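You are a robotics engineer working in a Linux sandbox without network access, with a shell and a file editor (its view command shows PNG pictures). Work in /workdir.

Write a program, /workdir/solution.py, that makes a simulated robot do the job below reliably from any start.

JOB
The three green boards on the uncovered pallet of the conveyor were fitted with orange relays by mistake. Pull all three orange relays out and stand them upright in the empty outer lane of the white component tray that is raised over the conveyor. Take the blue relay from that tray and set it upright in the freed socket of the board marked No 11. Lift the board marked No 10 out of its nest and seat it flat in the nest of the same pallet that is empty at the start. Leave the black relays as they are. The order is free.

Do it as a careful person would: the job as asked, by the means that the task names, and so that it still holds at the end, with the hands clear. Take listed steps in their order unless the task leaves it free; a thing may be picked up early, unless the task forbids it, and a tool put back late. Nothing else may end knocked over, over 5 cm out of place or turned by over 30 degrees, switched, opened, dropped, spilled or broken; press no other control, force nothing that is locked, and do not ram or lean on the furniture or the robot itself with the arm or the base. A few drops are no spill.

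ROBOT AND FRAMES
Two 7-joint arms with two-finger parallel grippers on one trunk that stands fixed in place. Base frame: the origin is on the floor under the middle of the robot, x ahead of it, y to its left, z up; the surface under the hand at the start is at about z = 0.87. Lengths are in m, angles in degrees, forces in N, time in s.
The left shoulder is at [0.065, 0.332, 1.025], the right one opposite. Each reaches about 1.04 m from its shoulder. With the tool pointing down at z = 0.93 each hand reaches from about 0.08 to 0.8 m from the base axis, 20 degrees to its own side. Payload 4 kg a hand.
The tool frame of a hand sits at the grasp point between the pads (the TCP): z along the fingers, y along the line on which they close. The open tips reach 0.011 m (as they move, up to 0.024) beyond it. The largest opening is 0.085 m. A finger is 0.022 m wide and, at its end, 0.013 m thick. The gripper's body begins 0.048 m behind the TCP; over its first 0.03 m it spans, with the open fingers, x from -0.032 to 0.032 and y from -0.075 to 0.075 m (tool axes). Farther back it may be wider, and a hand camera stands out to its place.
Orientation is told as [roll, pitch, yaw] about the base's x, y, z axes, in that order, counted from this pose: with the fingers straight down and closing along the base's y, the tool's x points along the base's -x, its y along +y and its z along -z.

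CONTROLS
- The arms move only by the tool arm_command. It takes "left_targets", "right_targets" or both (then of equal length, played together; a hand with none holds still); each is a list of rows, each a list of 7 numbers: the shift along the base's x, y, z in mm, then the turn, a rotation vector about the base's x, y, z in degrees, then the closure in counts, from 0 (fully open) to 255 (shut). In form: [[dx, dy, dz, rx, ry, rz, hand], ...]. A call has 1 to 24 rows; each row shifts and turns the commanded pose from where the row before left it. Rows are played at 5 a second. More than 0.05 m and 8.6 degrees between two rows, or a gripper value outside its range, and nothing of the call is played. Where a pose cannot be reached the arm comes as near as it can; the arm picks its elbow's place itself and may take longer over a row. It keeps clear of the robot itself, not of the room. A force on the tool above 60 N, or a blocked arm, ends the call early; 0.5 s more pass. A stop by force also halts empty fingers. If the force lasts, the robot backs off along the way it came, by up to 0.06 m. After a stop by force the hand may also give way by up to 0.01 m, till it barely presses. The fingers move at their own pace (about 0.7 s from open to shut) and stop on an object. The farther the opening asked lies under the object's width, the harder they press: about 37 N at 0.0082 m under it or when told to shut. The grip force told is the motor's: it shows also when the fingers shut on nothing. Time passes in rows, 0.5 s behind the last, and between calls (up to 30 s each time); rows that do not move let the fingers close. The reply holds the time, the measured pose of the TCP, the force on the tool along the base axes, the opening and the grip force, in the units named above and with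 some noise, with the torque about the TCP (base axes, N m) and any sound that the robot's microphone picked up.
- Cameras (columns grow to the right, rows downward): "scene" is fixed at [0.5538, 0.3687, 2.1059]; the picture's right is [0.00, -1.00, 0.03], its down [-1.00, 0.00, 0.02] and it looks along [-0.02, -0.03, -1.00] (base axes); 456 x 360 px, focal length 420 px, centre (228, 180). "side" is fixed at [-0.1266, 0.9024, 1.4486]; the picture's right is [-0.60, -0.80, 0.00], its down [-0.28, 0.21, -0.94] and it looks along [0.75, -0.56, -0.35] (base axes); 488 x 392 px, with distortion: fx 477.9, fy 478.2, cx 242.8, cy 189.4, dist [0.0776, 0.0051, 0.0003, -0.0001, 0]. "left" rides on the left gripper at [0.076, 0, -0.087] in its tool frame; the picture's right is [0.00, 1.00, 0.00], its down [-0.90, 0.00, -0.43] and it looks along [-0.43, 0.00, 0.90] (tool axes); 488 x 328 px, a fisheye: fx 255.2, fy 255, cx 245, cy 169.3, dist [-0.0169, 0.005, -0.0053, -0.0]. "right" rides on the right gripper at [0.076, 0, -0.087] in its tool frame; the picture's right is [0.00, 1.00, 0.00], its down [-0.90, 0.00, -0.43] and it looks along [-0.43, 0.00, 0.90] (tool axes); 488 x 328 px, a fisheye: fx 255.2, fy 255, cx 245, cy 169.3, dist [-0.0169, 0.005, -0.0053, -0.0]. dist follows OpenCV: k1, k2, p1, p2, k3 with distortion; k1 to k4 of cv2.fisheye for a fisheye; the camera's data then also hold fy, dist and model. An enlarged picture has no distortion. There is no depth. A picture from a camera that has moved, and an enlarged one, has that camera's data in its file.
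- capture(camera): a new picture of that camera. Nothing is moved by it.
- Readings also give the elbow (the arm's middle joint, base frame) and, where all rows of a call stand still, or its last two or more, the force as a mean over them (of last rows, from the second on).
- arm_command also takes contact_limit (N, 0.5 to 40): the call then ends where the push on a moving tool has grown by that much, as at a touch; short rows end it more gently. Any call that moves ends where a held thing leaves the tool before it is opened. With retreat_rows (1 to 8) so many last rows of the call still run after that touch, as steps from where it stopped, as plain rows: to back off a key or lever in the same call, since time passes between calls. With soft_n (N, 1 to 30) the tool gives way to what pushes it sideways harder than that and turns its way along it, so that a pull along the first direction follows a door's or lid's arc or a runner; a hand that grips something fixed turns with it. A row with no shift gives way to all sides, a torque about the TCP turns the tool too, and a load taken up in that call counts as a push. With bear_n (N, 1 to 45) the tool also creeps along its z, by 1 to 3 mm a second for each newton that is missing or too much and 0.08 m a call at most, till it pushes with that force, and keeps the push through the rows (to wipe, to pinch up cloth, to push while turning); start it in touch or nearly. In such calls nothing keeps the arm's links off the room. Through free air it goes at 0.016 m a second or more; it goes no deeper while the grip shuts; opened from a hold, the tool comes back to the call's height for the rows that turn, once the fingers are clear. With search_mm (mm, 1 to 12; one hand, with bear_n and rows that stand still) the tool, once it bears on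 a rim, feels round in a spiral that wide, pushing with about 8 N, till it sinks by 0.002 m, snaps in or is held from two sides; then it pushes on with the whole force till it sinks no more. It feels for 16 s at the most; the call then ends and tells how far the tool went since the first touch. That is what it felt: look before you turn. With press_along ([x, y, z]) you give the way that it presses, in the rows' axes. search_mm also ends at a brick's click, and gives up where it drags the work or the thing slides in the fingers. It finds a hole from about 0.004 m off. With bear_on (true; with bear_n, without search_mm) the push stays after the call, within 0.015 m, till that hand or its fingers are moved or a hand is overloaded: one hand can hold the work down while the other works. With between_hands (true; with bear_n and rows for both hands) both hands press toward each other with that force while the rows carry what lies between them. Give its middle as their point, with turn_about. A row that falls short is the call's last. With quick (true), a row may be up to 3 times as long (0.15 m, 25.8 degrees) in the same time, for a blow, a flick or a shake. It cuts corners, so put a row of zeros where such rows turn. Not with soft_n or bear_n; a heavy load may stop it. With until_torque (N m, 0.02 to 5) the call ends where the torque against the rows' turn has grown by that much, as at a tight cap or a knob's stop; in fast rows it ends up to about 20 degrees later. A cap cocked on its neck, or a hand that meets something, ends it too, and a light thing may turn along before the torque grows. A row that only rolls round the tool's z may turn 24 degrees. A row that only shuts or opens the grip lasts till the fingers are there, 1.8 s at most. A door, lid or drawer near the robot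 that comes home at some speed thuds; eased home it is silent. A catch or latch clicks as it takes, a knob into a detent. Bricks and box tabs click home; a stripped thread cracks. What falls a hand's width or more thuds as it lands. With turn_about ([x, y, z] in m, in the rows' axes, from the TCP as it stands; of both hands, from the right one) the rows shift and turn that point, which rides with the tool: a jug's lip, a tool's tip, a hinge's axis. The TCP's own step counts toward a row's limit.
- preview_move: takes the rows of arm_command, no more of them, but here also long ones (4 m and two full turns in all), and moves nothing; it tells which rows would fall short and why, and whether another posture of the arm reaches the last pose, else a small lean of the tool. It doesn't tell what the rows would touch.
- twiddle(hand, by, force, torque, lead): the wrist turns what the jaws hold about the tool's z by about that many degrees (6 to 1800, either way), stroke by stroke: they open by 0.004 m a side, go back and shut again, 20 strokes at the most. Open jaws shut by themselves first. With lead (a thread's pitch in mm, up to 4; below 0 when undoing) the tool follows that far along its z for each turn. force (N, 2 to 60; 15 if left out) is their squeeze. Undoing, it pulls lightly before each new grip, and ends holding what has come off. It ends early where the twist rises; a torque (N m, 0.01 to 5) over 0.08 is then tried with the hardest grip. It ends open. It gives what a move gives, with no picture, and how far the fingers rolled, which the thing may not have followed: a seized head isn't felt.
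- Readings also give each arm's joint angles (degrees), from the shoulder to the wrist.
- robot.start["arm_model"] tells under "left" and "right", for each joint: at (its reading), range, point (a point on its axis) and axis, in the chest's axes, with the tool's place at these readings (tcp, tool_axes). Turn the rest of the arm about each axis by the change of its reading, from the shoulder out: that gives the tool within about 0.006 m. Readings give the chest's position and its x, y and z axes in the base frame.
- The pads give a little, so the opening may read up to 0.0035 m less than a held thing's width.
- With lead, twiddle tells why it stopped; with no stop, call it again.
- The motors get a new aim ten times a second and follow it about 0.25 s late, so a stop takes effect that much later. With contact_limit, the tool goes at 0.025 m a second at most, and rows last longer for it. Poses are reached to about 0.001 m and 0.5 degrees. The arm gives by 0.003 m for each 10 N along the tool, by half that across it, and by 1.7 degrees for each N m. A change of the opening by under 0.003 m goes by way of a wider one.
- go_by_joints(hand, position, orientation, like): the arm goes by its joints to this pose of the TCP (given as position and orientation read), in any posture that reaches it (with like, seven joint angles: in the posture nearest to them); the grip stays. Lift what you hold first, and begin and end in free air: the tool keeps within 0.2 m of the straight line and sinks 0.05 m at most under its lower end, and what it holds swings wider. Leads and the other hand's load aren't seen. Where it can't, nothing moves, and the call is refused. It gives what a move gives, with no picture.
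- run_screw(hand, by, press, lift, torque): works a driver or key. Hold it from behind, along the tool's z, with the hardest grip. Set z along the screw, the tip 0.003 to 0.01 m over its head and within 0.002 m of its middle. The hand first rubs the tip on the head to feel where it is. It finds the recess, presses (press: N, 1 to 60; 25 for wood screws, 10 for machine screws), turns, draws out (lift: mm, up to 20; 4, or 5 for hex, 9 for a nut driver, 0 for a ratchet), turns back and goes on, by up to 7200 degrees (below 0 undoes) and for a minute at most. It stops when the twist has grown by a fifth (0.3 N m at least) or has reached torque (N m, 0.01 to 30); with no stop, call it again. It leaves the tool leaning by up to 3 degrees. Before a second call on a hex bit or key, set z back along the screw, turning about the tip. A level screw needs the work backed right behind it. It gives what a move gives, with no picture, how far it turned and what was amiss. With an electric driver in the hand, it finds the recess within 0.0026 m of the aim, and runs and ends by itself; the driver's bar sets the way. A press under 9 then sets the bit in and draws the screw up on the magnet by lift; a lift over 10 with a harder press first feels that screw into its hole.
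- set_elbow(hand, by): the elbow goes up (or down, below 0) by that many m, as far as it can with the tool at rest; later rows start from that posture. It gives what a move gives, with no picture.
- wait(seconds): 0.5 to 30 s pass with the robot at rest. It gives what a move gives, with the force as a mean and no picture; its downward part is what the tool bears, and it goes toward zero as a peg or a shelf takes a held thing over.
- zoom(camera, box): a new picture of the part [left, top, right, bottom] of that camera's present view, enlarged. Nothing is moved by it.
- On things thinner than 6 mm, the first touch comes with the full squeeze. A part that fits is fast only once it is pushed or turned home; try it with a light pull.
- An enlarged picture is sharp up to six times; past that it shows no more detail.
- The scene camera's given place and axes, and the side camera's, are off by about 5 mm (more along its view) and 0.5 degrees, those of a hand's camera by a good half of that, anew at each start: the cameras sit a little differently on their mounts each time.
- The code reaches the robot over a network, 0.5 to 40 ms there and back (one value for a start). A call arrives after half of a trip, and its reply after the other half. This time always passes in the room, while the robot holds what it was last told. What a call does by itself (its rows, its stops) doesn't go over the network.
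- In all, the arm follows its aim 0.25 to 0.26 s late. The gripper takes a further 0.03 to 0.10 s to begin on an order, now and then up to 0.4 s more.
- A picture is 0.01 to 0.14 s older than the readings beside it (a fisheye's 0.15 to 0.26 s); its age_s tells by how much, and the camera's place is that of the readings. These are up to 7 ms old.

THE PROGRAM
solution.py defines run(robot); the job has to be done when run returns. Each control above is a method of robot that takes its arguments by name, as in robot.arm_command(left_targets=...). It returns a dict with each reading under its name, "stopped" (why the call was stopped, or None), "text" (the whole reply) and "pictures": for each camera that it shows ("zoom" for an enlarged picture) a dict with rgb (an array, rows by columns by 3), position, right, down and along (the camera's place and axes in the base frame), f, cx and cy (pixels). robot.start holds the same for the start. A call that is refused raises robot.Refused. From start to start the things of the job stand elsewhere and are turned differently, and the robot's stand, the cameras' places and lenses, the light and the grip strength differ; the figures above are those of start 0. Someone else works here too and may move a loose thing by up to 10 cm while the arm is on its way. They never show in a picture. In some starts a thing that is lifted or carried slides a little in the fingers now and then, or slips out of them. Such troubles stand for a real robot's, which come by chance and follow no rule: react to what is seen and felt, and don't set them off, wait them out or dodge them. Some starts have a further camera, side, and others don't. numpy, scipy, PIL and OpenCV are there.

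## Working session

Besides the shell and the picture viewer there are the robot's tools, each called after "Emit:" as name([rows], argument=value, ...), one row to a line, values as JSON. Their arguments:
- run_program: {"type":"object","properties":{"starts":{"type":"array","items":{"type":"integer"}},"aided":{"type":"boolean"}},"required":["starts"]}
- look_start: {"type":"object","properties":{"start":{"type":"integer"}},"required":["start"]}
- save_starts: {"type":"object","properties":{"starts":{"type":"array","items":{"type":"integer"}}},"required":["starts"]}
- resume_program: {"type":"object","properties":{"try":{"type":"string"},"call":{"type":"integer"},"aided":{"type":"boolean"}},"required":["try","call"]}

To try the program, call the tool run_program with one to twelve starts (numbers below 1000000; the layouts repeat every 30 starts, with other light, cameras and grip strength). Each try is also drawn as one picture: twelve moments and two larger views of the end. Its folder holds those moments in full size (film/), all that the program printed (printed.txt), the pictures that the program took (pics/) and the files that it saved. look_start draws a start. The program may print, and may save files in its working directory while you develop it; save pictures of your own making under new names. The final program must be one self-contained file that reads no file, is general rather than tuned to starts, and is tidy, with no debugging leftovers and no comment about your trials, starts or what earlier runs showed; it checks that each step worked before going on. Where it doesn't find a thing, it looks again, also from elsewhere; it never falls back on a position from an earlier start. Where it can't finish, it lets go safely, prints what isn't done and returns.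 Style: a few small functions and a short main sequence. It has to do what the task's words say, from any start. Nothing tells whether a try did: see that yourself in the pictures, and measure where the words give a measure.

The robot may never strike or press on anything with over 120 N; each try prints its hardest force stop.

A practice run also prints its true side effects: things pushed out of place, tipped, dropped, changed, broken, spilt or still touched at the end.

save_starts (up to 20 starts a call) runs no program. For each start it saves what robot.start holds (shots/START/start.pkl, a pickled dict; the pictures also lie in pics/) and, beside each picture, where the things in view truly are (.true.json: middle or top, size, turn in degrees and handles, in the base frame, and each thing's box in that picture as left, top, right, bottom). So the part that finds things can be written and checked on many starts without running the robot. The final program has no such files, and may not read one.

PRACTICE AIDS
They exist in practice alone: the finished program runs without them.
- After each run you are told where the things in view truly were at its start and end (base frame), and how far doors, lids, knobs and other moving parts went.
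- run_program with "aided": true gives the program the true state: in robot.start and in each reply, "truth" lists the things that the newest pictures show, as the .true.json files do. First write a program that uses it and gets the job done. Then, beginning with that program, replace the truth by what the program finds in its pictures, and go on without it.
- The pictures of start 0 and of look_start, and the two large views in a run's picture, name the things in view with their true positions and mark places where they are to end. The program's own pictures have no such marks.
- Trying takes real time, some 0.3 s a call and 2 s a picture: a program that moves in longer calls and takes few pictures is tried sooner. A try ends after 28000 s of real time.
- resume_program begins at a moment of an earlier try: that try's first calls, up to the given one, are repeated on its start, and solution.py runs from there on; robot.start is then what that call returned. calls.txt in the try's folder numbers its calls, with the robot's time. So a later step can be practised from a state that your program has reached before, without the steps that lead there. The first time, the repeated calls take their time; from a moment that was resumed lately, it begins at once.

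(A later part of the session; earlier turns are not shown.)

```bash
cd /workdir && cat devtail.py; cat brief.py; cat build.sh; cat dv.py; ls runs
```

```text
# ================= practice-only logging
import pickle as _pk, traceback as _tb, time as _time
_log = open('log.txt', 'w'); _views = []; _state = {'truth': None, 'n': 0}
def _p(*a): print(*a, file=_log, flush=True)
def _f(T):
    if isinstance(T, np.ndarray) and T.shape == (4, 4):
        e = Rotation.from_matrix(T[:3, :3]).as_euler('xyz', degrees=True)
        return '<%.1f %.1f %.1f | r%.1f l%.1f y%.1f>' % (*T[:3, 3] * 1000, e[0], -e[1], e[2])
    if isinstance(T, (list, tuple)): return '[' + ', '.join(map(_f, T)) + ']'
    if isinstance(T, dict): return '{' + ', '.join(f'{k}: {_f(v)}' for k, v in T.items()) + '}'
    if isinstance(T, (float, np.floating)): return '%.3f' % T
    if isinstance(T, View): return 'view%s' % getattr(T, 'n', '?')
    if callable(T) or isinstance(T, (Cell, Hand)): return ''
    return str(T)
def _wrap(owner, name, args=True):
    fn = globals().get(name) if owner is None else getattr(owner, name, None)
    if fn is None: return
    def w(*a, **k):
        try: r = fn(*a, **k)
        except Trouble as e:
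            _p('  !', name, 'raised', str(e)[:90]); raise
        _p('  *', name, _f([x for x in a if args or isinstance(x, (View, str))]), '->', _f(r)); return r
    if owner is None: globals()[name] = w
    else: setattr(owner, name, w)
for _n in ('find_pattern', 'fit_board', 'fit_upright', 'fit_fallen', 'read_label', 'find_blobs'): _wrap(None, _n, False)
for _n in ('calibrate', 'fit_held', 'take_stock', 'choose_grip', 'still_home', 'board_still_home'): _wrap(Cell, _n, False)
for _n in ('locate_relay', 'take', 'seat', 'is_home', 'board_is_home'): _wrap(Cell, _n)
_fr = fit_relay
def fit_relay(*a, **k):
    r = _fr(*a, **k); _state['share'] = r[0]; _p('    share %.2f' % r[0], _f(r[1])); return r
_look = Hand.look
def _look2(self, *a, **k):
    v = _look(self, *a, **k); v.n = _state['n']
    _views.append(dict(n=v.n, hand=self.pose, mount=self.mount, lens={k: x for k, x in v.lens.items() if k != 'rgb'})); return v
Hand.look = _look2
class _Spy:
    def __init__(s, r): s.r = r; s.start = r.start; s.Refused = r.Refused
    def __getattr__(s, name):
        def call(**k):
            rows = k.get('left_targets') if name == 'arm_command' else None
            drop = (DROPS and rows and len(rows) >= 5 and rows[0][6] == 255 and _state.get('w', 0) > 0.02 and len(k) == 1
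                    and _state.setdefault('drops', 0) < DROPS and _rng.random() < 0.6)
            try:
                if drop:
                    _state['drops'] += 1; i = int(_rng.integers(0, len(rows) - 1))
                    s.r.arm_command(left_targets=rows[:i] + [x[:6] + [20] for x in rows[i:i + 2]]); _state['n'] += 1
                    r = dict(s.r.arm_command(left_targets=[[0] * 6 + [255]])); r['stopped'] = 'INJECTED drop in row %d of %d' % (i, len(rows))
                else: r = getattr(s.r, name)(**k)
                if 'left_gripper_width' in r: _state['w'] = r['left_gripper_width']
            except Exception as e:
                _p('REFUSED', name, e); raise
            _state['n'] += 1
            if 'left_position' in r:
                odd = r.get('stopped') or ''
                extra = [x for x in r['text'].split('\n') if 'reach' in x or 'sound' in x or 'hear' in x or 'thud' in x]
                if odd or extra or name != 'arm_command' or len(k['left_targets']) > 1:
                    _p(_state['n'], name[:3], r['time'], r['left_position'], r['left_orientation'], 'F', r['left_ft_force'], 'w', r['left_gripper_width'], 'q', [round(q) for q in r['left_joint angles']], odd[:100], *extra)
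            if r.get('truth'):
                t = [(x['name'][:5], *[round(c * 1000) for c in x['centre']], round(x['yaw']), x['tilt']) for x in r['truth'] if x['name'] in ('relay', 'circuit board')]
                if _state['truth'] is None: _state['truth'] = []; _state['blue'] = max(x[2] for x in t if x[3] > 1000)
                t = [x for x in t if x[2] < (_state['blue'] + 45 if x[0] == 'relay' else 420)]
                new = [x for x in t if x not in _state['truth']]; _state['truth'] = _state['truth'][-25:] + new
                if new: _p('      truth', _state['n'], new)
            return r
        return call
_run = run
DROPS = 0
def run(robot):
    global _rng; _rng = np.random.default_rng(int(np.asarray(robot.start['pictures']['left']['rgb']).sum()))
    try: _run(_Spy(robot))
    except Exception: _p(_tb.format_exc()); print(_tb.format_exc()[-600:])
    _pk.dump(_views, open('views.pkl', 'wb'))
import sys,re
for run in sys.argv[1:]:
    print('==',run)
    for l in open(f'runs/{run}/log.txt'):
        if re.search(r'raised|INJECT|left the tool|stopped in|REFUSED|Traceback|Error|fit_fallen|choose_grip|out of reach',l) and 'was asked' not in l:
            print(re.sub(r" F \[.*?\]| q \[.*?\]","",l.rstrip())[:190])
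#!/bin/bash
# build.sh [drops]
cd /workdir; cat main.py devtail.py | sed "s/^DROPS = 0/DROPS = ${1:-0}/" > solution.py; python3 -c "import solution" && rm -f log.txt && echo built
from main import *
import pickle, glob, os
from mont import mont
def views(run):
    V=pickle.load(open(f'runs/{run}/views.pkl','rb'))
    files=[f for f in sorted(glob.glob(f'runs/{run}/pics/*.png'),key=lambda f:int(os.path.basename(f).split('_')[0])) if not os.path.basename(f).startswith('000') and f.endswith(('_left.png','_zoom.png'))]
    out={}
    if len(files)!=len(V): print('pics',len(files),'views',len(V))
    for d,f in zip(V,files):
        v=View(dict(d['lens'],rgb=cv2.imread(f)[...,::-1]),d['hand']@d['mount']); v.hand=d['hand']; v.file=f; v.n=d['n']; out[d['n']]=v
    return out
def img(v):
    im=np.ascontiguousarray(v.rgb[...,::-1]).astype(np.uint8); cv2.putText(im,str(v.n),(3,14),0,0.5,(0,255,255),1); return im
def box(im,v,T,c=(255,0,255)):
    for p in v.project(apply(T,CORNERS)): cv2.circle(im,tuple(np.round(p-0.5).astype(int).tolist()),2,c,-1)
    return im
if __name__=='__main__':
    import sys
    V=views(sys.argv[1]); mont([img(V[int(n)]) for n in sys.argv[4:]],'v/m1.png',int(sys.argv[2]),float(sys.argv[3]))
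003_start0
004_start0
005_start0
006_start1
006_start2
006_start3
006_start4
006_start5
006_start6
007_start1
007_start2
007_start3
007_start4
007_start5
007_start6
007_start7
007_start8
008_start0
008_start10
008_start9
009_start0
010_start0
011_start0
012_start0
012_start1
012_start2
012_start3
012_start4
012_start5
013_start1
014_start1
015_start0
015_start2
015_start3
015_start4
016_start1
016_start5
016_start7
016_start8
```

```bash
cd /workdir && python3 brief.py 016_start1 | cut -c1-230
```

```text
== 016_start1
  * choose_grip [] -> [<667.1 299.9 968.8 | r0.1 l30.0 y-0.1>, 1]
59 arm 73.1 [0.6633, 0.4244, 1.1544] [0.4, 30.0, 180.0] w 0.0 INJECTED drop in row 5 of 12
91 arm 107.9 [0.6751, 0.7065, 1.1919] [-0.4, 30.3, 179.7] w 0.0848  left hand out of reach, approached as far as the arm can: row 4 (row 4: joint 4 at its end (1 is at the shoulder); short b
  * choose_grip [] -> [<543.9 714.5 1099.2 | r0.3 l30.0 y-0.1>, 1]
122 arm 137.7 [0.5487, 0.6215, 1.1555] [-0.4, 30.0, 179.9] w 0.0001 INJECTED drop in row 1 of 15
  * choose_grip [] -> [<538.7 736.9 1099.4 | r-0.3 l30.0 y1.7>, 1]
  ! take raised the fingers touched something on the way down
  * choose_grip [] -> [<546.0 730.4 1099.1 | r-1.2 l30.0 y92.1>, 0]
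224 arm 252.0 [0.5468, 0.7049, 1.1546] [1.0, 29.8, -93.7] w 0.0 INJECTED drop in row 12 of 24
  * choose_grip [] -> [<545.3 720.8 1099.4 | r2.0 l30.0 y73.8>, 0]
281 arm 317.8 [0.585, 0.2586, 1.1333] [0.2, 30.1, 165.2] w 0.0002 INJECTED drop in row 11 of 24
  * fit_fallen [blue] -> <578.5 273.9 956.6 | r-31.3 l3.0 y-71.6>
  * choose_grip [] -> [<574.7 273.8 978.1 | r-3.1 l15.0 y19.2>, 0]
343 arm 389.0 [0.6578, 0.0911, 1.0168] [-3.4, 45.4, 87.5] w 0.0497 stopped in row 21 (left hand): the arm was blocked (upper arm on something outside); the commanded p
377 arm 431.2 [0.6741, 0.7061, 1.1911] [-0.1, 30.0, 179.8] w 0.0853  left hand out of reach, approached as far as the arm can: row 4 (row 4: joint 4 at its end (1 is at the shoulder); short 
  * fit_fallen [blue] -> <576.4 274.7 956.1 | r31.6 l-5.4 y108.5>
  * choose_grip [] -> [<572.3 275.5 977.5 | r-5.6 l14.9 y20.0>, 0]
416 arm 467.3 [0.593, 0.2306, 1.0242] [4.1, 22.6, 173.6] w 0.0 stopped in row 7 (left hand): the held thing left the tool; the commanded pose is now the measured o
  * fit_fallen [blue] -> <576.3 269.9 956.2 | r34.4 l-6.4 y115.7>
  * choose_grip [] -> [<572.0 270.5 977.6 | r-6.6 l14.9 y27.4>, 0]
476 arm 534.8 [0.6649, 0.1112, 1.0228] [-1.7, 48.1, 90.2] w 0.0502 stopped in row 22 (left hand): the arm was blocked (upper arm on something outside); the commanded p
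  * fit_fallen [blue] -> <576.6 269.8 956.2 | r34.1 l-5.4 y115.6>
  * choose_grip [] -> [<572.5 270.1 977.6 | r-5.6 l14.9 y27.1>, 0]
539 arm 610.8 [0.6646, 0.1088, 1.024] [-2.4, 48.5, 89.4] w 0.0501 stopped in row 22 (left hand): the arm was blocked (upper arm on something outside); the commanded p
  * fit_fallen [blue] -> <576.4 270.5 956.3 | r-33.8 l5.1 y-64.5>
  * choose_grip [] -> [<572.3 270.7 977.7 | r-5.2 l14.9 y26.9>, 0]
609 arm 691.1 [0.6537, 0.1058, 1.0259] [-2.0, 49.1, 90.0] w 0.05 stopped in row 22 (left hand): the arm was blocked (upper arm on something outside); the commanded p
610 arm 692.2 [0.6505, 0.1063, 1.0242] [-1.6, 48.3, 92.3] w 0.05 stopped in row 3 (left hand): the arm was blocked; the commanded pose is now the measured one
611 arm 695.0 [0.6478, 0.0989, 1.0088] [-4.4, 46.9, 89.4] w 0.05 stopped in row 8 (left hand): the arm was blocked (upper arm on something outside); the commanded po
  * choose_grip [] -> [<643.1 90.3 966.3 | r-1.2 l30.0 y6.1>, 1]
  * choose_grip [] -> [<517.1 113.0 968.8 | r-0.1 l30.0 y-0.0>, 1]
692 arm 782.1 [0.6259, 0.2518, 1.1211] [0.1, 29.7, 179.9] w 0.0 stopped in row 7 (left hand): the held thing left the tool; the commanded pose is now the measured o
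726 arm 818.2 [0.6739, 0.709, 1.1928] [0.0, 30.5, -179.9] w 0.0852  left hand out of reach, approached as far as the arm can: row 4 (row 4: joint 4 at its end (1 is at the shoulder); short b
  * fit_fallen [orange] -> <553.0 168.9 952.7 | r-16.5 l0.3 y-3.0>
  * choose_grip [] -> [<546.3 174.9 972.0 | r-18.9 l28.6 y6.2>, 1]
  * choose_grip [] -> [<515.1 300.4 969.3 | r-1.3 l30.0 y0.8>, 1]
782 arm 879.0 [0.5928, 0.5725, 1.1528] [0.2, 28.6, -179.6] w 0.0 stopped in row 13 (left hand): the held thing left the tool; the commanded pose is now the measured
  ! locate_relay raised it is not where it was
  * fit_fallen [orange] -> <501.9 418.7 869.4 | r-132.6 l0.4 y180.0>
  * choose_grip [] -> [<502.0 409.7 888.2 | r0.5 l40.0 y89.6>, 0]
  ! take raised the fingers touched something on the way down
  * fit_fallen [orange] -> <501.8 418.9 870.0 | r133.2 l-0.3 y0.0>
  * choose_grip [] -> [<501.9 416.5 891.8 | r-0.3 l-10.0 y-90.0>, 0]
941 arm 1067.2 [0.6573, 0.0959, 0.9753] [-4.2, 51.9, 85.6] w 0.0499 stopped in row 4 (left hand): the arm was blocked (upper arm on something outside); the commanded po
  ! seat raised stopped in row 4 (left hand): the arm was blocked (upper arm on something outside); the co
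  ! locate_relay raised it is not where it was
  * fit_fallen [orange] -> <501.5 420.1 869.2 | r-136.5 l0.4 y180.0>
  * choose_grip [] -> [<501.7 417.7 891.0 | r-0.4 l-10.0 y-90.1>, 0]
1021 arm 1179.7 [0.6551, 0.0861, 0.9901] [-4.5, 53.4, 84.9] w 0.05 stopped in row 6 (left hand): the arm was blocked (upper arm on something outside); the commanded po
  ! seat raised stopped in row 6 (left hand): the arm was blocked (upper arm on something outside); the co
  ! locate_relay raised it is not where it was
  ! locate_relay raised it is not where it was
  ! locate_relay raised it is not where it was
```

```bash
cd /workdir && grep -E "^[0-9]+ (arm|go_)" runs/016_start1/log.txt | sed -E 's/ F \[[^]]*\]//; s/ w [0-9.]+//' | cut -c1-120 | awk '$1<420' | head -120
```

```text
3 go_ 8.8 [0.5003, 0.2697, 1.19] [0.0, 30.1, -179.8] q [5, -3, -7, 90, 6, 63, -13] 
4 arm 10.4 [0.5644, 0.2502, 1.0934] [0.0, 21.8, 179.8] q [6, 12, -7, 88, 7, 59, -15] 
7 arm 13.3 [0.5637, 0.0646, 1.0941] [0.0, 21.9, 179.8] q [28, 22, -9, 74, 18, 67, -41] 
10 arm 17.0 [0.5765, 0.1138, 1.0797] [0.1, 14.7, -120.1] q [33, 35, 5, 54, 12, 91, -88] 
13 arm 20.7 [0.6259, 0.1578, 1.0954] [0.3, -0.3, 179.7] q [14, 43, -10, 34, 6, 104, -19] 
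16 arm 24.4 [0.5767, 0.2017, 1.0795] [-0.1, 15.0, 119.7] q [-9, 26, -27, 72, 1, 74, 46] 
19 arm 28.4 [0.5705, 0.1577, 1.0685] [0.3, 34.9, 179.8] q [28, 11, 2, 100, 23, 39, -41] 
22 arm 32.6 [0.4795, 0.1928, 1.0031] [0.0, 30.0, 179.7] q [28, 5, 1, 119, 25, 32, -45] 
25 arm 35.2 [0.6291, 0.1926, 1.0028] [0.0, 29.8, 179.7] q [19, 22, 1, 95, 14, 35, -28] 
28 arm 37.9 [0.4784, 0.0059, 1.0025] [-0.1, 30.0, 179.6] q [54, 20, 4, 99, 30, 45, -68] 
31 arm 43.0 [0.5961, 0.6568, 1.2043] [0.0, 29.9, 179.7] q [-33, 28, 18, 48, -30, 83, 45] 
34 arm 45.8 [0.5032, 0.4437, 1.2153] [-0.2, 24.9, 179.7] q [-9, 3, 12, 78, -9, 76, 22] 
35 arm 48.5 [0.5339, 0.0838, 1.0631] [-0.1, 29.7, 179.9] q [35, 15, -4, 94, 25, 50, -50] 
38 arm 51.3 [0.534, 0.2739, 1.0634] [0.0, 29.8, 179.9] q [11, 4, 2, 107, 7, 40, -14] 
41 arm 54.5 [0.5336, 0.4235, 1.1299] [0.0, 29.8, 179.9] q [-6, 3, 11, 96, -11, 53, 22] 
44 arm 57.2 [0.5747, 0.5981, 1.1939] [0.0, 29.8, 179.8] q [-25, 19, 19, 64, -26, 76, 44] 
47 arm 61.2 [0.6443, 0.2971, 1.0231] [0.0, 29.7, 179.8] q [8, 20, 6, 94, -1, 36, -3] 
53 arm 64.0 [0.6676, 0.2995, 1.009] [0.0, 29.7, 179.9] q [7, 24, 6, 91, -2, 36, -2] 
55 arm 67.3 [0.6672, 0.2994, 0.9687] [0.0, 29.7, 179.9] q [7, 26, 5, 95, -2, 29, -2] 
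57 arm 69.8 [0.6675, 0.3001, 0.9932] [0.0, 29.7, 179.9] q [7, 25, 5, 93, -2, 33, -2] 
59 arm 73.1 [0.6633, 0.4244, 1.1544] [0.4, 30.0, 180.0] q [-7, 20, 8, 70, -12, 62, 17] INJECTED drop in row 5 of 12
61 arm 75.4 [0.6642, 0.4243, 1.1937] [0.4, 29.9, 180.0] q [-7, 21, 8, 62, -11, 69, 16] 
62 arm 77.2 [0.5243, 0.4591, 1.2142] [-0.2, 25.4, 179.7] q [-13, 6, 10, 75, -11, 76, 23] 
64 arm 81.1 [0.5529, 0.099, 1.0621] [-0.3, 29.8, 179.7] q [29, 16, -6, 93, 25, 49, -48] 
67 arm 83.7 [0.5547, 0.2893, 1.0624] [-0.2, 29.9, 179.8] q [4, 7, -3, 104, 6, 40, -10] 
70 arm 86.7 [0.5549, 0.4391, 1.129] [-0.2, 29.8, 179.8] q [-13, 6, 5, 92, -12, 54, 23] 
73 arm 89.5 [0.5953, 0.6151, 1.1937] [-0.3, 29.8, 179.8] q [-31, 23, 10, 58, -23, 76, 41] 
76 arm 91.9 [0.5961, 0.7272, 1.1924] [-0.2, 29.8, 179.8] q [-43, 37, 10, 35, -28, 88, 46] 
79 arm 96.7 [0.6345, 0.0983, 1.0618] [-0.3, 29.8, 179.7] q [29, 25, 0, 79, 18, 51, -37] 
82 arm 99.3 [0.6347, 0.2899, 1.0621] [-0.2, 29.8, 179.8] q [4, 17, -2, 91, 5, 42, -8] 
85 arm 102.4 [0.6351, 0.4399, 1.1277] [-0.2, 29.8, 179.8] q [-15, 17, -1, 79, -8, 56, 18] 
88 arm 105.2 [0.6752, 0.6155, 1.1925] [-0.3, 29.8, 179.8] q [-32, 35, 0, 38, -16, 81, 31] 
91 arm 107.9 [0.6751, 0.7065, 1.1919] [-0.4, 30.3, 179.7] q [-39, 53, 0, 2, -18, 100, 32]  left hand out of reach, appro
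94 arm 112.8 [0.6469, 0.2598, 1.0479] [-0.2, 20.0, -179.9] q [9, 25, 1, 77, 3, 58, -10] 
99 arm 115.8 [0.6779, 0.2811, 1.0691] [-0.1, 20.0, -179.9] q [6, 29, 1, 68, 2, 64, -6] 
104 arm 119.0 [0.6182, 0.2418, 1.0692] [-0.2, 20.1, -179.9] q [12, 21, 1, 79, 4, 60, -13] 
109 arm 124.6 [0.5493, 0.7278, 1.1535] [0.0, 29.9, -179.8] q [-42, 30, 15, 55, -32, 79, 56] 
115 arm 127.5 [0.5433, 0.7139, 1.1395] [0.0, 29.9, -179.9] q [-41, 27, 15, 62, -32, 75, 57] 
118 arm 131.5 [0.5436, 0.7143, 1.0988] [0.0, 29.9, -179.9] q [-41, 27, 14, 69, -32, 68, 61] 
120 arm 134.0 [0.5441, 0.7147, 1.1227] [0.0, 29.9, -179.8] q [-41, 27, 14, 65, -32, 72, 59] 
122 arm 137.7 [0.5487, 0.6215, 1.1555] [-0.4, 30.0, 179.9] q [-32, 18, 14, 73, -26, 69, 49] INJECTED drop in row 1 of 15
124 arm 140.7 [0.5495, 0.6215, 1.195] [-0.4, 30.0, 179.9] q [-32, 18, 14, 65, -25, 76, 46] 
125 arm 142.7 [0.4849, 0.4273, 1.2135] [0.2, 25.1, 179.9] q [-13, 0, 6, 82, -8, 75, 19] 
127 arm 146.9 [0.5142, 0.067, 1.0607] [0.2, 29.9, -180.0] q [31, 15, -13, 95, 30, 52, -58] 
130 arm 149.5 [0.5149, 0.2578, 1.061] [0.3, 29.9, -179.9] q [7, 2, -6, 109, 10, 40, -20] 
133 arm 153.3 [0.5143, 0.4067, 1.1285] [0.2, 29.9, -180.0] q [-10, 0, 5, 99, -9, 52, 19] 
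136 arm 156.7 [0.555, 0.5838, 1.1919] [0.3, 29.8, -179.9] q [-26, 16, 15, 69, -24, 73, 43] 
139 arm 159.2 [0.555, 0.6956, 1.1916] [0.2, 29.9, -179.9] q [-39, 27, 16, 52, -31, 83, 51] 
142 arm 164.2 [0.5937, 0.0664, 1.0622] [0.2, 29.9, -180.0] q [33, 22, -2, 83, 22, 51, -45] 
145 arm 166.8 [0.5944, 0.2566, 1.0619] [0.3, 29.9, -179.9] q [8, 12, -3, 97, 9, 41, -16] 
148 arm 169.9 [0.5947, 0.4079, 1.1284] [0.2, 29.9, -179.9] q [-11, 10, 1, 87, -8, 53, 15] 
151 arm 172.6 [0.6343, 0.5832, 1.1916] [0.2, 29.9, -179.9] q [-29, 26, 5, 54, -18, 75, 34] 
154 arm 175.8 [0.6363, 0.6938, 1.192] [0.2, 29.9, -180.0] q [-40, 38, 4, 32, -23, 87, 39] 
157 arm 180.7 [0.6107, 0.2313, 1.0483] [0.0, 19.8, 179.9] q [13, 21, 1, 83, 5, 56, -14] 
162 arm 186.2 [0.5036, 0.7209, 1.1529] [0.1, 29.8, -180.0] q [-42, 24, 19, 64, -34, 78, 62] 
168 arm 189.2 [0.5407, 0.7365, 1.139] [0.5, 30.0, -178.3] q [-40, 30, 21, 59, -36, 78, 59] 
171 arm 193.1 [0.5387, 0.7365, 1.1181] [0.5, 30.0, -178.4] q [-40, 29, 21, 63, -36, 74, 61] stopped in row 7 (left hand)
172 arm 195.5 [0.505, 0.4439, 1.215] [-0.2, 25.1, -179.7] q [-8, 3, 13, 78, -9, 76, 21] 
174 arm 199.5 [0.5327, 0.0833, 1.0622] [-0.1, 29.9, -180.0] q [33, 15, -6, 94, 26, 50, -52] 
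177 arm 202.3 [0.5324, 0.2735, 1.0625] [-0.1, 29.9, -179.9] q [9, 4, -1, 107, 8, 40, -15] 
180 arm 205.5 [0.5332, 0.4244, 1.1291] [0.0, 29.9, -179.9] q [-8, 3, 9, 96, -11, 53, 21] 
183 arm 208.2 [0.5743, 0.5995, 1.1942] [0.0, 29.9, -179.9] q [-26, 19, 17, 64, -25, 75, 43] 
186 arm 210.6 [0.5745, 0.7122, 1.1926] [0.0, 29.8, -179.9] q [-39, 32, 19, 45, -33, 86, 50] 
189 arm 216.0 [0.614, 0.0835, 1.0609] [-0.1, 29.9, -180.0] q [33, 23, 3, 82, 18, 50, -40] 
192 arm 219.3 [0.6141, 0.2755, 1.0621] [0.0, 29.9, -179.9] q [8, 15, 1, 94, 5, 42, -11] 
195 arm 222.2 [0.615, 0.4244, 1.1298] [-0.1, 29.9, -179.9] q [-11, 14, 4, 83, -9, 55, 17] 
198 arm 225.0 [0.6547, 0.5996, 1.1943] [-0.1, 29.9, -179.9] q [-29, 30, 6, 47, -19, 78, 33] 
201 arm 227.6 [0.6553, 0.7108, 1.1939] [0.0, 29.9, -179.9] q [-40, 46, 4, 16, -23, 94, 36] 
204 arm 231.9 [0.6296, 0.2468, 1.0491] [0.1, 20.0, -179.8] q [14, 23, 5, 80, 1, 57, -10] 
209 arm 237.3 [0.5224, 0.7376, 1.1542] [-0.2, 29.8, 179.9] q [-41, 28, 23, 58, -37, 81, 62] 
216 arm 242.5 [0.5466, 0.7307, 1.1391] [1.4, 29.9, -87.4] q [-4, 39, 57, 52, -12, 80, -46] 
220 arm 247.2 [0.5461, 0.7302, 1.0999] [1.4, 29.9, -87.5] q [-2, 40, 57, 60, -12, 72, -46] 
222 arm 250.1 [0.5456, 0.7296, 1.1241] [1.4, 29.9, -87.5] q [-3, 39, 57, 56, -12, 77, -46] 
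224 arm 252.0 [0.5468, 0.7049, 1.1546] [1.0, 29.8, -93.7] q [0, 35, 55, 56, -10, 78, -42] INJECTED drop in row 12 of 24
226 arm 254.5 [0.5472, 0.7044, 1.1938] [1.0, 29.8, -93.7] q [-4, 35, 55, 46, -10, 86, -41] 
227 arm 257.8 [0.5246, 0.4286, 1.2154] [0.1, 24.8, -179.8] q [13, 5, 34, 76, -12, 76, 20] 
229 arm 261.9 [0.5525, 0.0672, 1.0624] [-0.1, 30.2, -179.8] q [53, 18, 20, 90, 14, 48, -42] 
232 arm 264.6 [0.5532, 0.2574, 1.0613] [0.0, 30.2, -179.8] q [31, 7, 22, 105, 4, 39, -13] 
235 arm 267.6 [0.5531, 0.4077, 1.1285] [0.2, 30.1, -179.9] q [13, 5, 29, 95, -13, 53, 20] 
238 arm 270.2 [0.5945, 0.5847, 1.192] [0.1, 30.1, -179.9] q [-12, 22, 37, 63, -34, 77, 46] 
241 arm 272.8 [0.595, 0.6955, 1.1936] [0.1, 30.1, -179.9] q [-30, 33, 34, 44, -43, 88, 51] 
244 arm 277.7 [0.634, 0.067, 1.0633] [0.1, 30.1, -179.9] q [50, 28, 31, 77, -1, 51, -26] 
247 arm 280.4 [0.6343, 0.258, 1.0633] [0.2, 30.1, -179.9] q [29, 18, 26, 91, -8, 43, -2] 
250 arm 283.6 [0.6337, 0.4087, 1.1303] [0.1, 30.1, -179.9] q [10, 16, 29, 81, -19, 56, 22] 
253 arm 286.3 [0.6745, 0.5829, 1.1934] [0.1, 30.1, -179.9] q [-18, 32, 27, 45, -32, 81, 36] 
256 arm 288.9 [0.6752, 0.695, 1.1945] [0.2, 30.1, -179.9] q [-36, 49, 23, 10, -40, 98, 34] 
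259 arm 293.4 [0.6485, 0.2308, 1.0501] [0.0, 20.1, -180.0] q [29, 27, 29, 76, -13, 60, -1] 
264 arm 296.5 [0.6788, 0.2516, 1.0694] [0.1, 20.0, -180.0] q [24, 30, 28, 67, -15, 66, 2] 
269 arm 302.1 [0.5464, 0.7074, 1.1534] [0.1, 30.0, 180.0] q [-28, 29, 41, 61, -46, 82, 63] 
275 arm 306.8 [0.5466, 0.7199, 1.1402] [-1.8, 30.3, -105.9] q [5, 40, 74, 62, -27, 74, -20] 
277 arm 310.1 [0.5457, 0.7199, 1.1001] [-1.9, 30.3, -106.0] q [7, 40, 73, 69, -27, 67, -19] 
279 arm 313.0 [0.5452, 0.7198, 1.1244] [-1.8, 30.0, -105.9] q [6, 40, 74, 65, -28, 72, -19] 
281 arm 317.8 [0.585, 0.2586, 1.1333] [0.2, 30.1, 165.2] q [52, 12, 60, 90, -24, 57, 28] INJECTED drop in row 11 of 24
283 arm 320.2 [0.5844, 0.2587, 1.1731] [0.2, 30.1, 165.2] q [52, 12, 60, 83, -22, 64, 25] 
284 arm 322.7 [0.484, 0.4591, 1.2148] [0.0, 24.9, 180.0] q [52, 0, 76, 81, -10, 76, 25] 
286 arm 326.6 [0.5124, 0.0984, 1.0613] [-0.1, 29.8, 179.8] q [88, 18, 67, 100, -5, 45, -24] 
289 arm 329.4 [0.5135, 0.2885, 1.0617] [0.1, 29.8, 179.9] q [79, 0, 73, 112, 6, 39, -10] 
292 arm 332.6 [0.5136, 0.4392, 1.1281] [0.1, 29.8, 179.8] q [65, -4, 83, 99, -7, 53, 22] 
295 arm 336.3 [0.5545, 0.614, 1.1932] [0.0, 29.8, 179.8] q [101, -28, 113, 66, 15, 73, 21] 
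298 arm 339.6 [0.5544, 0.7266, 1.1916] [0.1, 29.8, 179.8] q [106, -39, 117, 46, 21, 83, 30] 
301 arm 344.4 [0.594, 0.0989, 1.0614] [0.0, 29.7, 179.8] q [171, -29, 121, 88, 52, 61, -62] 
304 arm 347.1 [0.5933, 0.2893, 1.062] [0.1, 29.8, 179.9] q [131, -24, 108, 100, 42, 49, -38] 
307 arm 350.1 [0.5946, 0.4391, 1.1287] [0.1, 29.8, 179.8] q [109, -28, 96, 87, 35, 60, -14] 
310 arm 352.9 [0.6347, 0.6155, 1.1941] [0.1, 29.8, 179.9] q [116, -42, 101, 50, 40, 82, 9] 
313 arm 355.3 [0.6347, 0.7267, 1.194] [0.1, 29.8, 179.8] q [125, -51, 105, 20, 46, 96, 28] 
316 arm 359.8 [0.6088, 0.2629, 1.0489] [0.2, 20.1, 179.8] q [145, -32, 113, 86, 42, 65, -37] 
321 arm 363.1 [0.5337, 0.2878, 1.0218] [-0.2, 29.9, 179.9] q [120, -22, 96, 114, 48, 43, -49] 
326 arm 366.3 [0.4753, 0.3571, 1.0258] [0.1, 25.0, 179.9] q [96, -27, 77, 117, 43, 51, -38] 
329 arm 368.6 [0.4648, 0.227, 1.0262] [0.0, 24.9, 179.9] q [116, -13, 85, 116, 35, 47, -49] 
332 arm 371.0 [0.5651, 0.2189, 1.0247] [0.0, 24.9, 179.9] q [144, -27, 108, 101, 48, 55, -52] 
336 arm 375.8 [0.5747, 0.2765, 1.0085] [3.1, 15.0, -161.0] q [144, -32, 114, 92, 42, 64, -58] 
340 arm 380.4 [0.5757, 0.2739, 0.9782] [3.1, 15.0, -161.0] q [146, -34, 116, 96, 45, 60, -61] 
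342 arm 383.2 [0.5751, 0.2743, 1.0022] [3.1, 15.0, -161.0] q [145, -33, 114, 93, 43, 64, -59] 
343 arm 389.0 [0.6578, 0.0911, 1.0168] [-3.4, 45.4, 87.5] q [152, -73, 83, 66, 44, 72, 52] stopped in row 21 (left hand)
344 arm 393.7 [0.5737, 0.2747, 1.0077] [2.9, 15.2, -160.6] q [147, -30, 119, 93, 38, 62, -56] 
345 arm 395.8 [0.5745, 0.2736, 0.981] [2.9, 15.2, -160.6] q [148, -31, 121, 96, 40, 58, -58] stopped in row 8 (left hand
347 arm 397.9 [0.574, 0.2733, 1.0213] [3.0, 15.2, -160.6] q [147, -29, 118, 91, 38, 64, -55] 
348 arm 400.8 [0.5231, 0.4576, 1.2162] [0.2, 24.8, -180.0] q [97, -24, 86, 75, 27, 80, -5] 
350 arm 404.7 [0.5524, 0.0983, 1.0632] [-0.2, 29.7, 179.8] q [169, -24, 119, 94, 49, 59, -64] 
353 arm 407.3 [0.5529, 0.2885, 1.0636] [0.0, 29.7, 179.7] q [122, -17, 102, 106, 34, 46, -34] 
```

```bash
cd /workdir && cat kin.py; grep -n "^343" runs/016_start1/log.txt | cut -c1-400
```

```text
import numpy as np, pickle
from scipy.spatial.transform import Rotation as Rot
from scipy.optimize import least_squares
st=pickle.load(open('shots/0/start.pkl','rb'))
M=st['arm_model']['left']; CH=np.array(st['chest position'])
AT=np.array(M['at']); RG=np.array(M['range']); PT=np.array(M['point']); AX=np.array(M['axis']); AX/=np.linalg.norm(AX,axis=1)[:,None]
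R0=np.diag([-1.,1,-1])
def fk(q, all=False):
    R=np.eye(3); t=np.zeros(3); pts=[]
    for i in range(7):
        pts.append(R@PT[i]+t+CH)
        Ri=Rot.from_rotvec(AX[i]*np.radians(q[i]-AT[i])).as_matrix()
        t=t+R@(PT[i]-Ri@PT[i]); R=R@Ri
    p=R@np.array(M['tcp'])+t+CH
    if all: return p,R,pts
    return p,R   # R: turn from down pose
def ik(p,R,q0,margin=3):
    def f(q):
        a,B=fk(q); return np.r_[(a-p)*1000,np.degrees(Rot.from_matrix(B@R.T).as_rotvec())*5,(q-q0)*0.002]
    lo,hi=RG[:,0]+margin,RG[:,1]-margin
    r=least_squares(f,np.clip(q0,lo+.01,hi-.01),bounds=(lo,hi))
    return r.x,np.linalg.norm(r.fun[:6])
def ori(yaw,lean,side=0):
    return (Rot.from_euler('x',side,degrees=True)*Rot.from_euler('y',-lean,degrees=True)*Rot.from_euler('z',yaw,degrees=True)).as_matrix()
if __name__=='__main__':
    print(fk([21.6, 20.6, 16.4, 86.5, -6.1, 73.8, 175.6]))
    print(ori(180,25)@R0)
    for p in [(0.551,0.796,1.10),(0.551,0.796,1.17),(0.551,0.796,1.20),(0.65,0.796,1.17),(0.72,0.796,1.10),(0.72,0.796,1.17),(0.55,0.684,1.2),(0.68,0.684,1.1),(0.68,0.684,1.17),(0.68,0.684,1.2),(0.674,0.3,0.96),(0.474,0.113,0.96),(0.72,0.05,0.96),(0.63,0.05,0.96),(0.63,0.05,1.0),(0.55,0.3,1.2)]:
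        print(p)
        for lean in (0,15,20,25,30,35):
            q,e=ik(np.array(p),ori(180,lean),np.array([-20,40,0,50,0,80,20.]))
            print('   ',lean,np.round(q),round(e,1))
285:343 arm 389.0 [0.6578, 0.0911, 1.0168] [-3.4, 45.4, 87.5] F [-0.5, 0.1, -0.4] w 0.0497 q [152, -73, 83, 66, 44, 72, 52] stopped in row 21 (left hand): the arm was blocked (upper arm on something outside); the commanded p
```

```bash
cd /workdir && python3 brief.py 016_start5 | cut -c1-200; grep -n "does not seat" runs/016_start5/log.txt
```

```text
== 016_start5
  * choose_grip [] -> [<667.0 299.3 969.2 | r0.4 l30.0 y-0.2>, 1]
59 arm 72.3 [0.6642, 0.4326, 1.1532] [0.0, 30.6, 179.9] w 0.0002 INJECTED drop in row 5 of 12
  * fit_fallen [orange] -> <680.0 252.7 948.2 | r179.5 l-0.6 y-19.6>
  * choose_grip [] -> [<677.1 244.2 966.9 | r0.7 l40.0 y69.9>, 0]
  ! seat raised it does not seat
172 arm 174.9 [0.6676, 0.1638, 1.0255] [-0.6, 4.4, -98.8] w 0.0001 INJECTED drop in row 4 of 13
  * fit_fallen [orange] -> <660.6 77.3 947.7 | r89.9 l0.1 y5.2>
  * choose_grip [] -> [<660.5 77.3 969.7 | r0.1 l-0.0 y-84.8>, 0]
216 arm 226.7 [0.6602, 0.076, 0.9949] [-0.4, 0.3, 95.2] w 0.0 stopped in row 4 (left hand): the held thing left the tool; the commanded pose is now the measured o
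  * fit_fallen [orange] -> <661.7 77.2 947.9 | r-89.2 l0.6 y-173.7>
  * choose_grip [] -> [<661.9 77.2 969.9 | r-0.6 l-0.0 y-83.7>, 0]
256 arm 278.4 [0.6575, 0.0939, 1.0234] [-0.4, 54.7, 89.7] w 0.0 INJECTED drop in row 7 of 10
  * fit_fallen [orange] -> <658.7 58.7 947.6 | r89.9 l-0.1 y3.2>
  * choose_grip [] -> [<658.8 58.7 969.6 | r-0.1 l-0.0 y-86.8>, 0]
  * choose_grip [] -> [<648.0 88.1 967.1 | r0.6 l30.0 y-0.2>, 1]
322 arm 352.9 [0.6623, 0.2433, 1.1235] [-0.1, 30.2, -179.9] w 0.0 INJECTED drop in row 9 of 15
  * choose_grip [] -> [<634.6 107.1 966.8 | r-0.5 l30.0 y9.0>, 1]
350 arm 385.9 [0.6353, 0.1105, 1.0112] [0.3, 30.5, -170.6] w 0.0 stopped in row 2 (left hand): the held thing left the tool; the commanded pose is now the measured o
  * choose_grip [] -> [<634.1 107.5 967.4 | r-0.8 l30.0 y9.3>, 1]
  * choose_grip [] -> [<547.4 729.0 1100.1 | r0.4 l30.0 y-0.1>, 1]
437 arm 470.0 [0.5679, 0.3937, 1.1548] [-0.2, 29.7, 179.6] w 0.0 stopped in row 10 (left hand): the held thing left the tool; the commanded pose is now the measured
  * fit_fallen [blue] -> <545.3 618.0 1079.9 | r89.1 l-1.6 y149.2>
  * choose_grip [] -> [<544.8 618.3 1101.9 | r-1.6 l-0.0 y59.2>, 0]
  * choose_grip [] -> [<648.9 86.0 967.1 | r0.4 l30.0 y1.2>, 1]
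  * choose_grip [] -> [<517.1 112.3 969.0 | r0.9 l30.0 y-0.4>, 1]
567 arm 598.4 [0.5948, 0.3363, 1.156] [-0.1, 29.8, -179.7] w 0.0 stopped in row 9 (left hand): the held thing left the tool; the commanded pose is now the measured o
  * fit_fallen [orange] -> <505.9 222.6 960.3 | r134.6 l86.7 y176.2>
  * choose_grip [] -> [<499.4 228.9 979.0 | r3.1 l40.0 y-51.2>, 1]
  ! seat raised it does not seat
  * fit_fallen [orange] -> <505.0 226.4 960.0 | r-173.6 l84.8 y124.5>
  * choose_grip [] -> [<499.2 233.3 978.7 | r-0.8 l40.0 y-48.7>, 1]
  ! seat raised it does not seat
  * fit_fallen [orange] -> <502.9 226.8 959.8 | r-177.3 l84.8 y128.5>
  * choose_grip [] -> [<497.0 233.6 978.6 | r-0.3 l40.0 y-48.6>, 1]
  ! seat raised it does not seat
  * fit_fallen [orange] -> <503.4 225.5 959.7 | r-172.6 l84.8 y123.8>
  * choose_grip [] -> [<497.7 232.4 978.4 | r-0.9 l40.0 y-48.3>, 1]
  ! seat raised it does not seat
  * fit_fallen [orange] -> <502.2 224.8 959.4 | r179.0 l85.2 y132.2>
  * choose_grip [] -> [<496.3 231.5 978.1 | r0.1 l40.0 y-48.8>, 1]
  ! seat raised it does not seat
  * choose_grip [] -> [<521.3 205.5 970.8 | r1.6 l30.0 y-26.5>, 1]
1049 arm 1082.4 [0.6007, 0.406, 1.1517] [-0.1, 30.3, -179.7] w 0.0 stopped in row 9 (left hand): the held thing left the tool; the commanded pose is now the measured o heard: thud
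  * fit_fallen [orange] -> <589.8 291.8 954.4 | r1.3 l-13.1 y-172.7>
  * choose_grip [] -> [<580.8 291.1 973.1 | r-1.7 l40.0 y8.1>, 1]
  * choose_grip [] -> [<516.2 297.7 968.9 | r-0.1 l30.0 y0.0>, 1]
164:  ! seat raised it does not seat
655:  ! seat raised it does not seat
765:  ! seat raised it does not seat
893:  ! seat raised it does not seat
1004:  ! seat raised it does not seat
1119:  ! seat raised it does not seat
```

```bash
cd /workdir && sed -n '118,166p' runs/016_start5/log.txt | sed -E 's/ q \[[^]]*\]//' | cut -c1-170; echo ......; sed -n '612,660p' runs/016_start5/log.txt | sed -E 's/ q \[[^]]*\]//' | cut -c1-170
```

```text
      truth 124 [('relay', 657, 76, 952, 92, 114)]
    share 0.00 <658.0 76.0 956.5 | r114.4 l0.0 y-0.2>
  * fit_held [orange] -> None
126 arm 139.2 [0.6584, 0.0954, 0.9857] [0.1, -25.2, -89.9] F [0.3, -0.3, -0.5] w 0.0499 
      truth 126 [('relay', 658, 77, 962, 92, 114)]
      truth 127 [('relay', 658, 77, 961, 92, 114)]
    share 0.00 <657.8 75.9 966.3 | r114.5 l0.0 y-0.2>
  * fit_held [orange] -> None
      truth 129 [('relay', 657, 77, 958, 92, 114), ('circu', 673, 249, 941, -90, 0)]
      truth 133 [('relay', 658, 77, 958, 92, 114)]
      truth 135 [('relay', 658, 76, 958, 92, 114)]
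138 arm 148.6 [0.657, 0.0956, 0.9757] [0.3, -25.4, -89.6] F [-0.7, -0.4, 0.0] w 0.0499 stopped in row 8 (left hand): the force on the tool changed by as much as was asked
      truth 138 [('relay', 657, 77, 952, 92, 114), ('relay', 525, 113, 948, -90, 0), ('circu', 523, 61, 941, -90, 0)]
      truth 139 [('relay', 657, 77, 952, 93, 114)]
    share 0.00 <656.6 76.0 956.3 | r114.3 l0.2 y0.2>
  * fit_held [orange] -> None
141 arm 150.4 [0.6572, 0.0957, 0.9849] [-0.1, -24.8, -89.4] F [0.1, 0.0, 0.0] w 0.0499 
      truth 141 [('relay', 657, 77, 961, 93, 114)]
      truth 143 [('relay', 524, 300, 948, -90, 0)]
    share 0.00 <656.7 76.3 965.3 | r114.9 l-0.2 y0.2>
  * fit_held [orange] -> None
      truth 144 [('relay', 657, 77, 957, 92, 114)]
      truth 145 [('relay', 658, 78, 957, 92, 114)]
      truth 148 [('relay', 657, 76, 958, 92, 114)]
      truth 149 [('relay', 658, 77, 957, 92, 114)]
      truth 151 [('relay', 555, 730, 1079, -90, 0)]
152 arm 158.8 [0.6588, 0.0958, 0.9762] [-0.1, -24.8, -89.8] F [1.0, 0.4, 0.8] w 0.0499 stopped in row 7 (left hand): the force on the tool changed by as much as was asked
      truth 152 [('relay', 525, 300, 948, -90, 0), ('relay', 659, 77, 952, 92, 114), ('circu', 523, 248, 941, -90, 0)]
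    share 0.00 <658.1 76.4 956.6 | r114.9 l-0.2 y-0.2>
  * fit_held [orange] -> None
155 arm 160.7 [0.6581, 0.0957, 0.9853] [-0.2, -24.8, -89.8] F [-0.1, -0.2, -0.2] w 0.0499 
    share 0.00 <657.4 76.3 965.7 | r114.9 l-0.3 y-0.2>
  * fit_held [orange] -> None
      truth 158 [('relay', 657, 76, 958, 93, 114)]
      truth 159 [('relay', 657, 78, 958, 93, 114)]
      truth 160 [('relay', 658, 76, 957, 93, 114)]
      truth 161 [('relay', 658, 76, 958, 93, 114)]
      truth 162 [('relay', 658, 78, 957, 93, 114)]
      truth 163 [('relay', 658, 77, 958, 93, 114)]
167 arm 170.0 [0.6572, 0.0962, 0.9758] [-0.2, -25.4, -89.4] F [-0.2, -0.1, 0.4] w 0.0499 stopped in row 8 (left hand): the force on the tool changed by as much as was ask
      truth 167 [('relay', 524, 113, 948, -90, 0), ('circu', 522, 61, 941, -90, 0), ('circu', 522, 248, 941, -90, 0)]
      truth 169 [('circu', 673, 249, 941, -90, 0)]
    share 0.00 <656.6 76.6 956.4 | r114.3 l-0.3 y0.2>
  * fit_held [orange] -> None
170 arm 171.9 [0.6566, 0.0966, 0.9854] [-0.2, -25.3, -89.3] F [0.9, 0.7, -0.4] w 0.0499 
      truth 170 [('relay', 657, 78, 961, 93, 114)]
  ! seat raised it does not seat
172 arm 174.9 [0.6676, 0.1638, 1.0255] [-0.6, 4.4, -98.8] F [-0.5, -0.8, 0.0] w 0.0001 INJECTED drop in row 4 of 13
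      truth 172 [('relay', 666, 133, 951, 91, 110)]
......
      truth 617 [('relay', 656, 77, 960, 0, 32)]
      truth 619 [('relay', 657, 77, 960, 0, 32)]
620 arm 654.6 [0.6574, 0.0906, 0.9731] [-0.1, -20.5, -90.1] F [-0.5, 0.2, 0.7] w 0.0321 stopped in row 5 (left hand): the force on the tool changed by as much as was aske
      truth 620 [('relay', 657, 78, 957, 0, 32)]
      truth 622 [('circu', 523, 61, 941, -90, 0)]
    share 0.29 <658.0 76.8 962.9 | r0.2 l27.9 y89.7>
  * fit_held [orange] -> <658.0 76.8 962.9 | r0.2 l27.9 y89.7>
623 arm 656.5 [0.6571, 0.0906, 0.9832] [-0.1, -20.4, -90.1] F [0.0, -1.4, 0.0] w 0.0321 
      truth 623 [('relay', 657, 78, 967, 0, 32)]
    share 0.30 <657.6 76.9 970.9 | r0.2 l31.8 y89.7>
  * fit_held [orange] -> <657.6 76.9 970.9 | r0.2 l31.8 y89.7>
626 arm 658.2 [0.6555, 0.0903, 0.9777] [0.1, -24.7, -89.7] F [0.5, 0.4, 0.2] w 0.0321 
      truth 626 [('relay', 656, 76, 963, 0, 28)]
      truth 627 [('relay', 657, 76, 961, 0, 28)]
628 arm 661.0 [0.6565, 0.0908, 0.9711] [0.3, -24.9, -89.8] F [0.3, 0.2, 0.9] w 0.0321 stopped in row 7 (left hand): the force on the tool changed by as much as was asked;
      truth 628 [('relay', 657, 77, 956, 0, 28)]
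      truth 630 [('relay', 675, 302, 948, 90, 0)]
    share 0.30 <657.3 76.3 962.3 | r-0.2 l22.9 y90.3>
  * fit_held [orange] -> <657.3 76.3 962.3 | r-0.2 l22.9 y90.3>
631 arm 662.9 [0.656, 0.0903, 0.9805] [0.3, -24.8, -89.8] F [-0.6, 1.8, -0.2] w 0.0321 
      truth 631 [('relay', 656, 76, 965, 0, 28)]
      truth 632 [('relay', 676, 616, 1079, -90, 0)]
    share 0.29 <656.9 75.8 970.9 | r-0.2 l23.8 y90.4>
  * fit_held [orange] -> <656.9 75.8 970.9 | r-0.2 l23.8 y90.4>
635 arm 666.1 [0.6568, 0.0889, 0.9728] [0.2, -21.3, -90.2] F [-0.6, 0.0, -0.1] w 0.0321 stopped in row 6 (left hand): the force on the tool changed by as much as was aske
      truth 635 [('relay', 657, 76, 957, 0, 31)]
    share 0.30 <657.5 75.0 961.7 | r-0.1 l29.5 y89.9>
  * fit_held [orange] -> <657.5 75.0 961.7 | r-0.1 l29.5 y89.9>
638 arm 668.0 [0.656, 0.0892, 0.9826] [0.3, -20.9, -90.2] F [-0.3, 0.1, -1.1] w 0.0321 
      truth 638 [('relay', 656, 76, 967, 0, 32)]
      truth 639 [('relay', 656, 76, 966, 0, 32)]
      truth 640 [('relay', 524, 300, 948, -90, 0)]
    share 0.30 <656.8 75.3 973.0 | r-0.1 l25.7 y90.0>
  * fit_held [orange] -> <656.8 75.3 973.0 | r-0.1 l25.7 y90.0>
641 arm 669.7 [0.6561, 0.0899, 0.9763] [0.0, -19.0, -90.0] F [0.1, 0.7, -0.2] w 0.0321 
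      truth 641 [('relay', 656, 78, 960, 0, 34)]
642 arm 671.2 [0.6559, 0.0891, 0.9737] [0.0, -19.1, -90.1] F [0.2, 0.4, -0.7] w 0.0321 stopped in row 5 (left hand): the force on the tool changed by as much as was asked
      truth 642 [('relay', 656, 77, 957, 0, 34), ('circu', 521, 249, 941, -90, 0)]
      truth 643 [('relay', 656, 78, 957, 0, 34)]
    share 0.29 <656.4 76.6 963.5 | r0.1 l28.7 y89.9>
  * fit_held [orange] -> <656.4 76.6 963.5 | r0.1 l28.7 y89.9>
645 arm 673.1 [0.6547, 0.0898, 0.9837] [0.0, -19.1, -90.1] F [0.5, -0.9, 0.0] w 0.0321 
      truth 645 [('relay', 655, 77, 967, 0, 34)]
  ! seat raised it does not seat
646 arm 678.6 [0.5176, 0.2141, 1.0233] [-3.0, 33.3, 145.0] F [-0.1, -0.5, -1.4] w 0.0321 
      truth 646 [('relay', 523, 212, 1004, -123, 86)]
647 arm 680.2 [0.4974, 0.2292, 1.0079] [-2.9, 40.0, 129.2] F [0.2, -0.2, 0.2] w 0.0321 
      truth 647 [('relay', 503, 224, 989, -139, 93)]
648 arm 682.3 [0.5, 0.2301, 0.9783] [-2.9, 39.9, 129.1] F [-0.8, 0.5, 0.7] w 0.0321 stopped in row 8 (left hand): the force on the tool changed by as much as was asked; t
```

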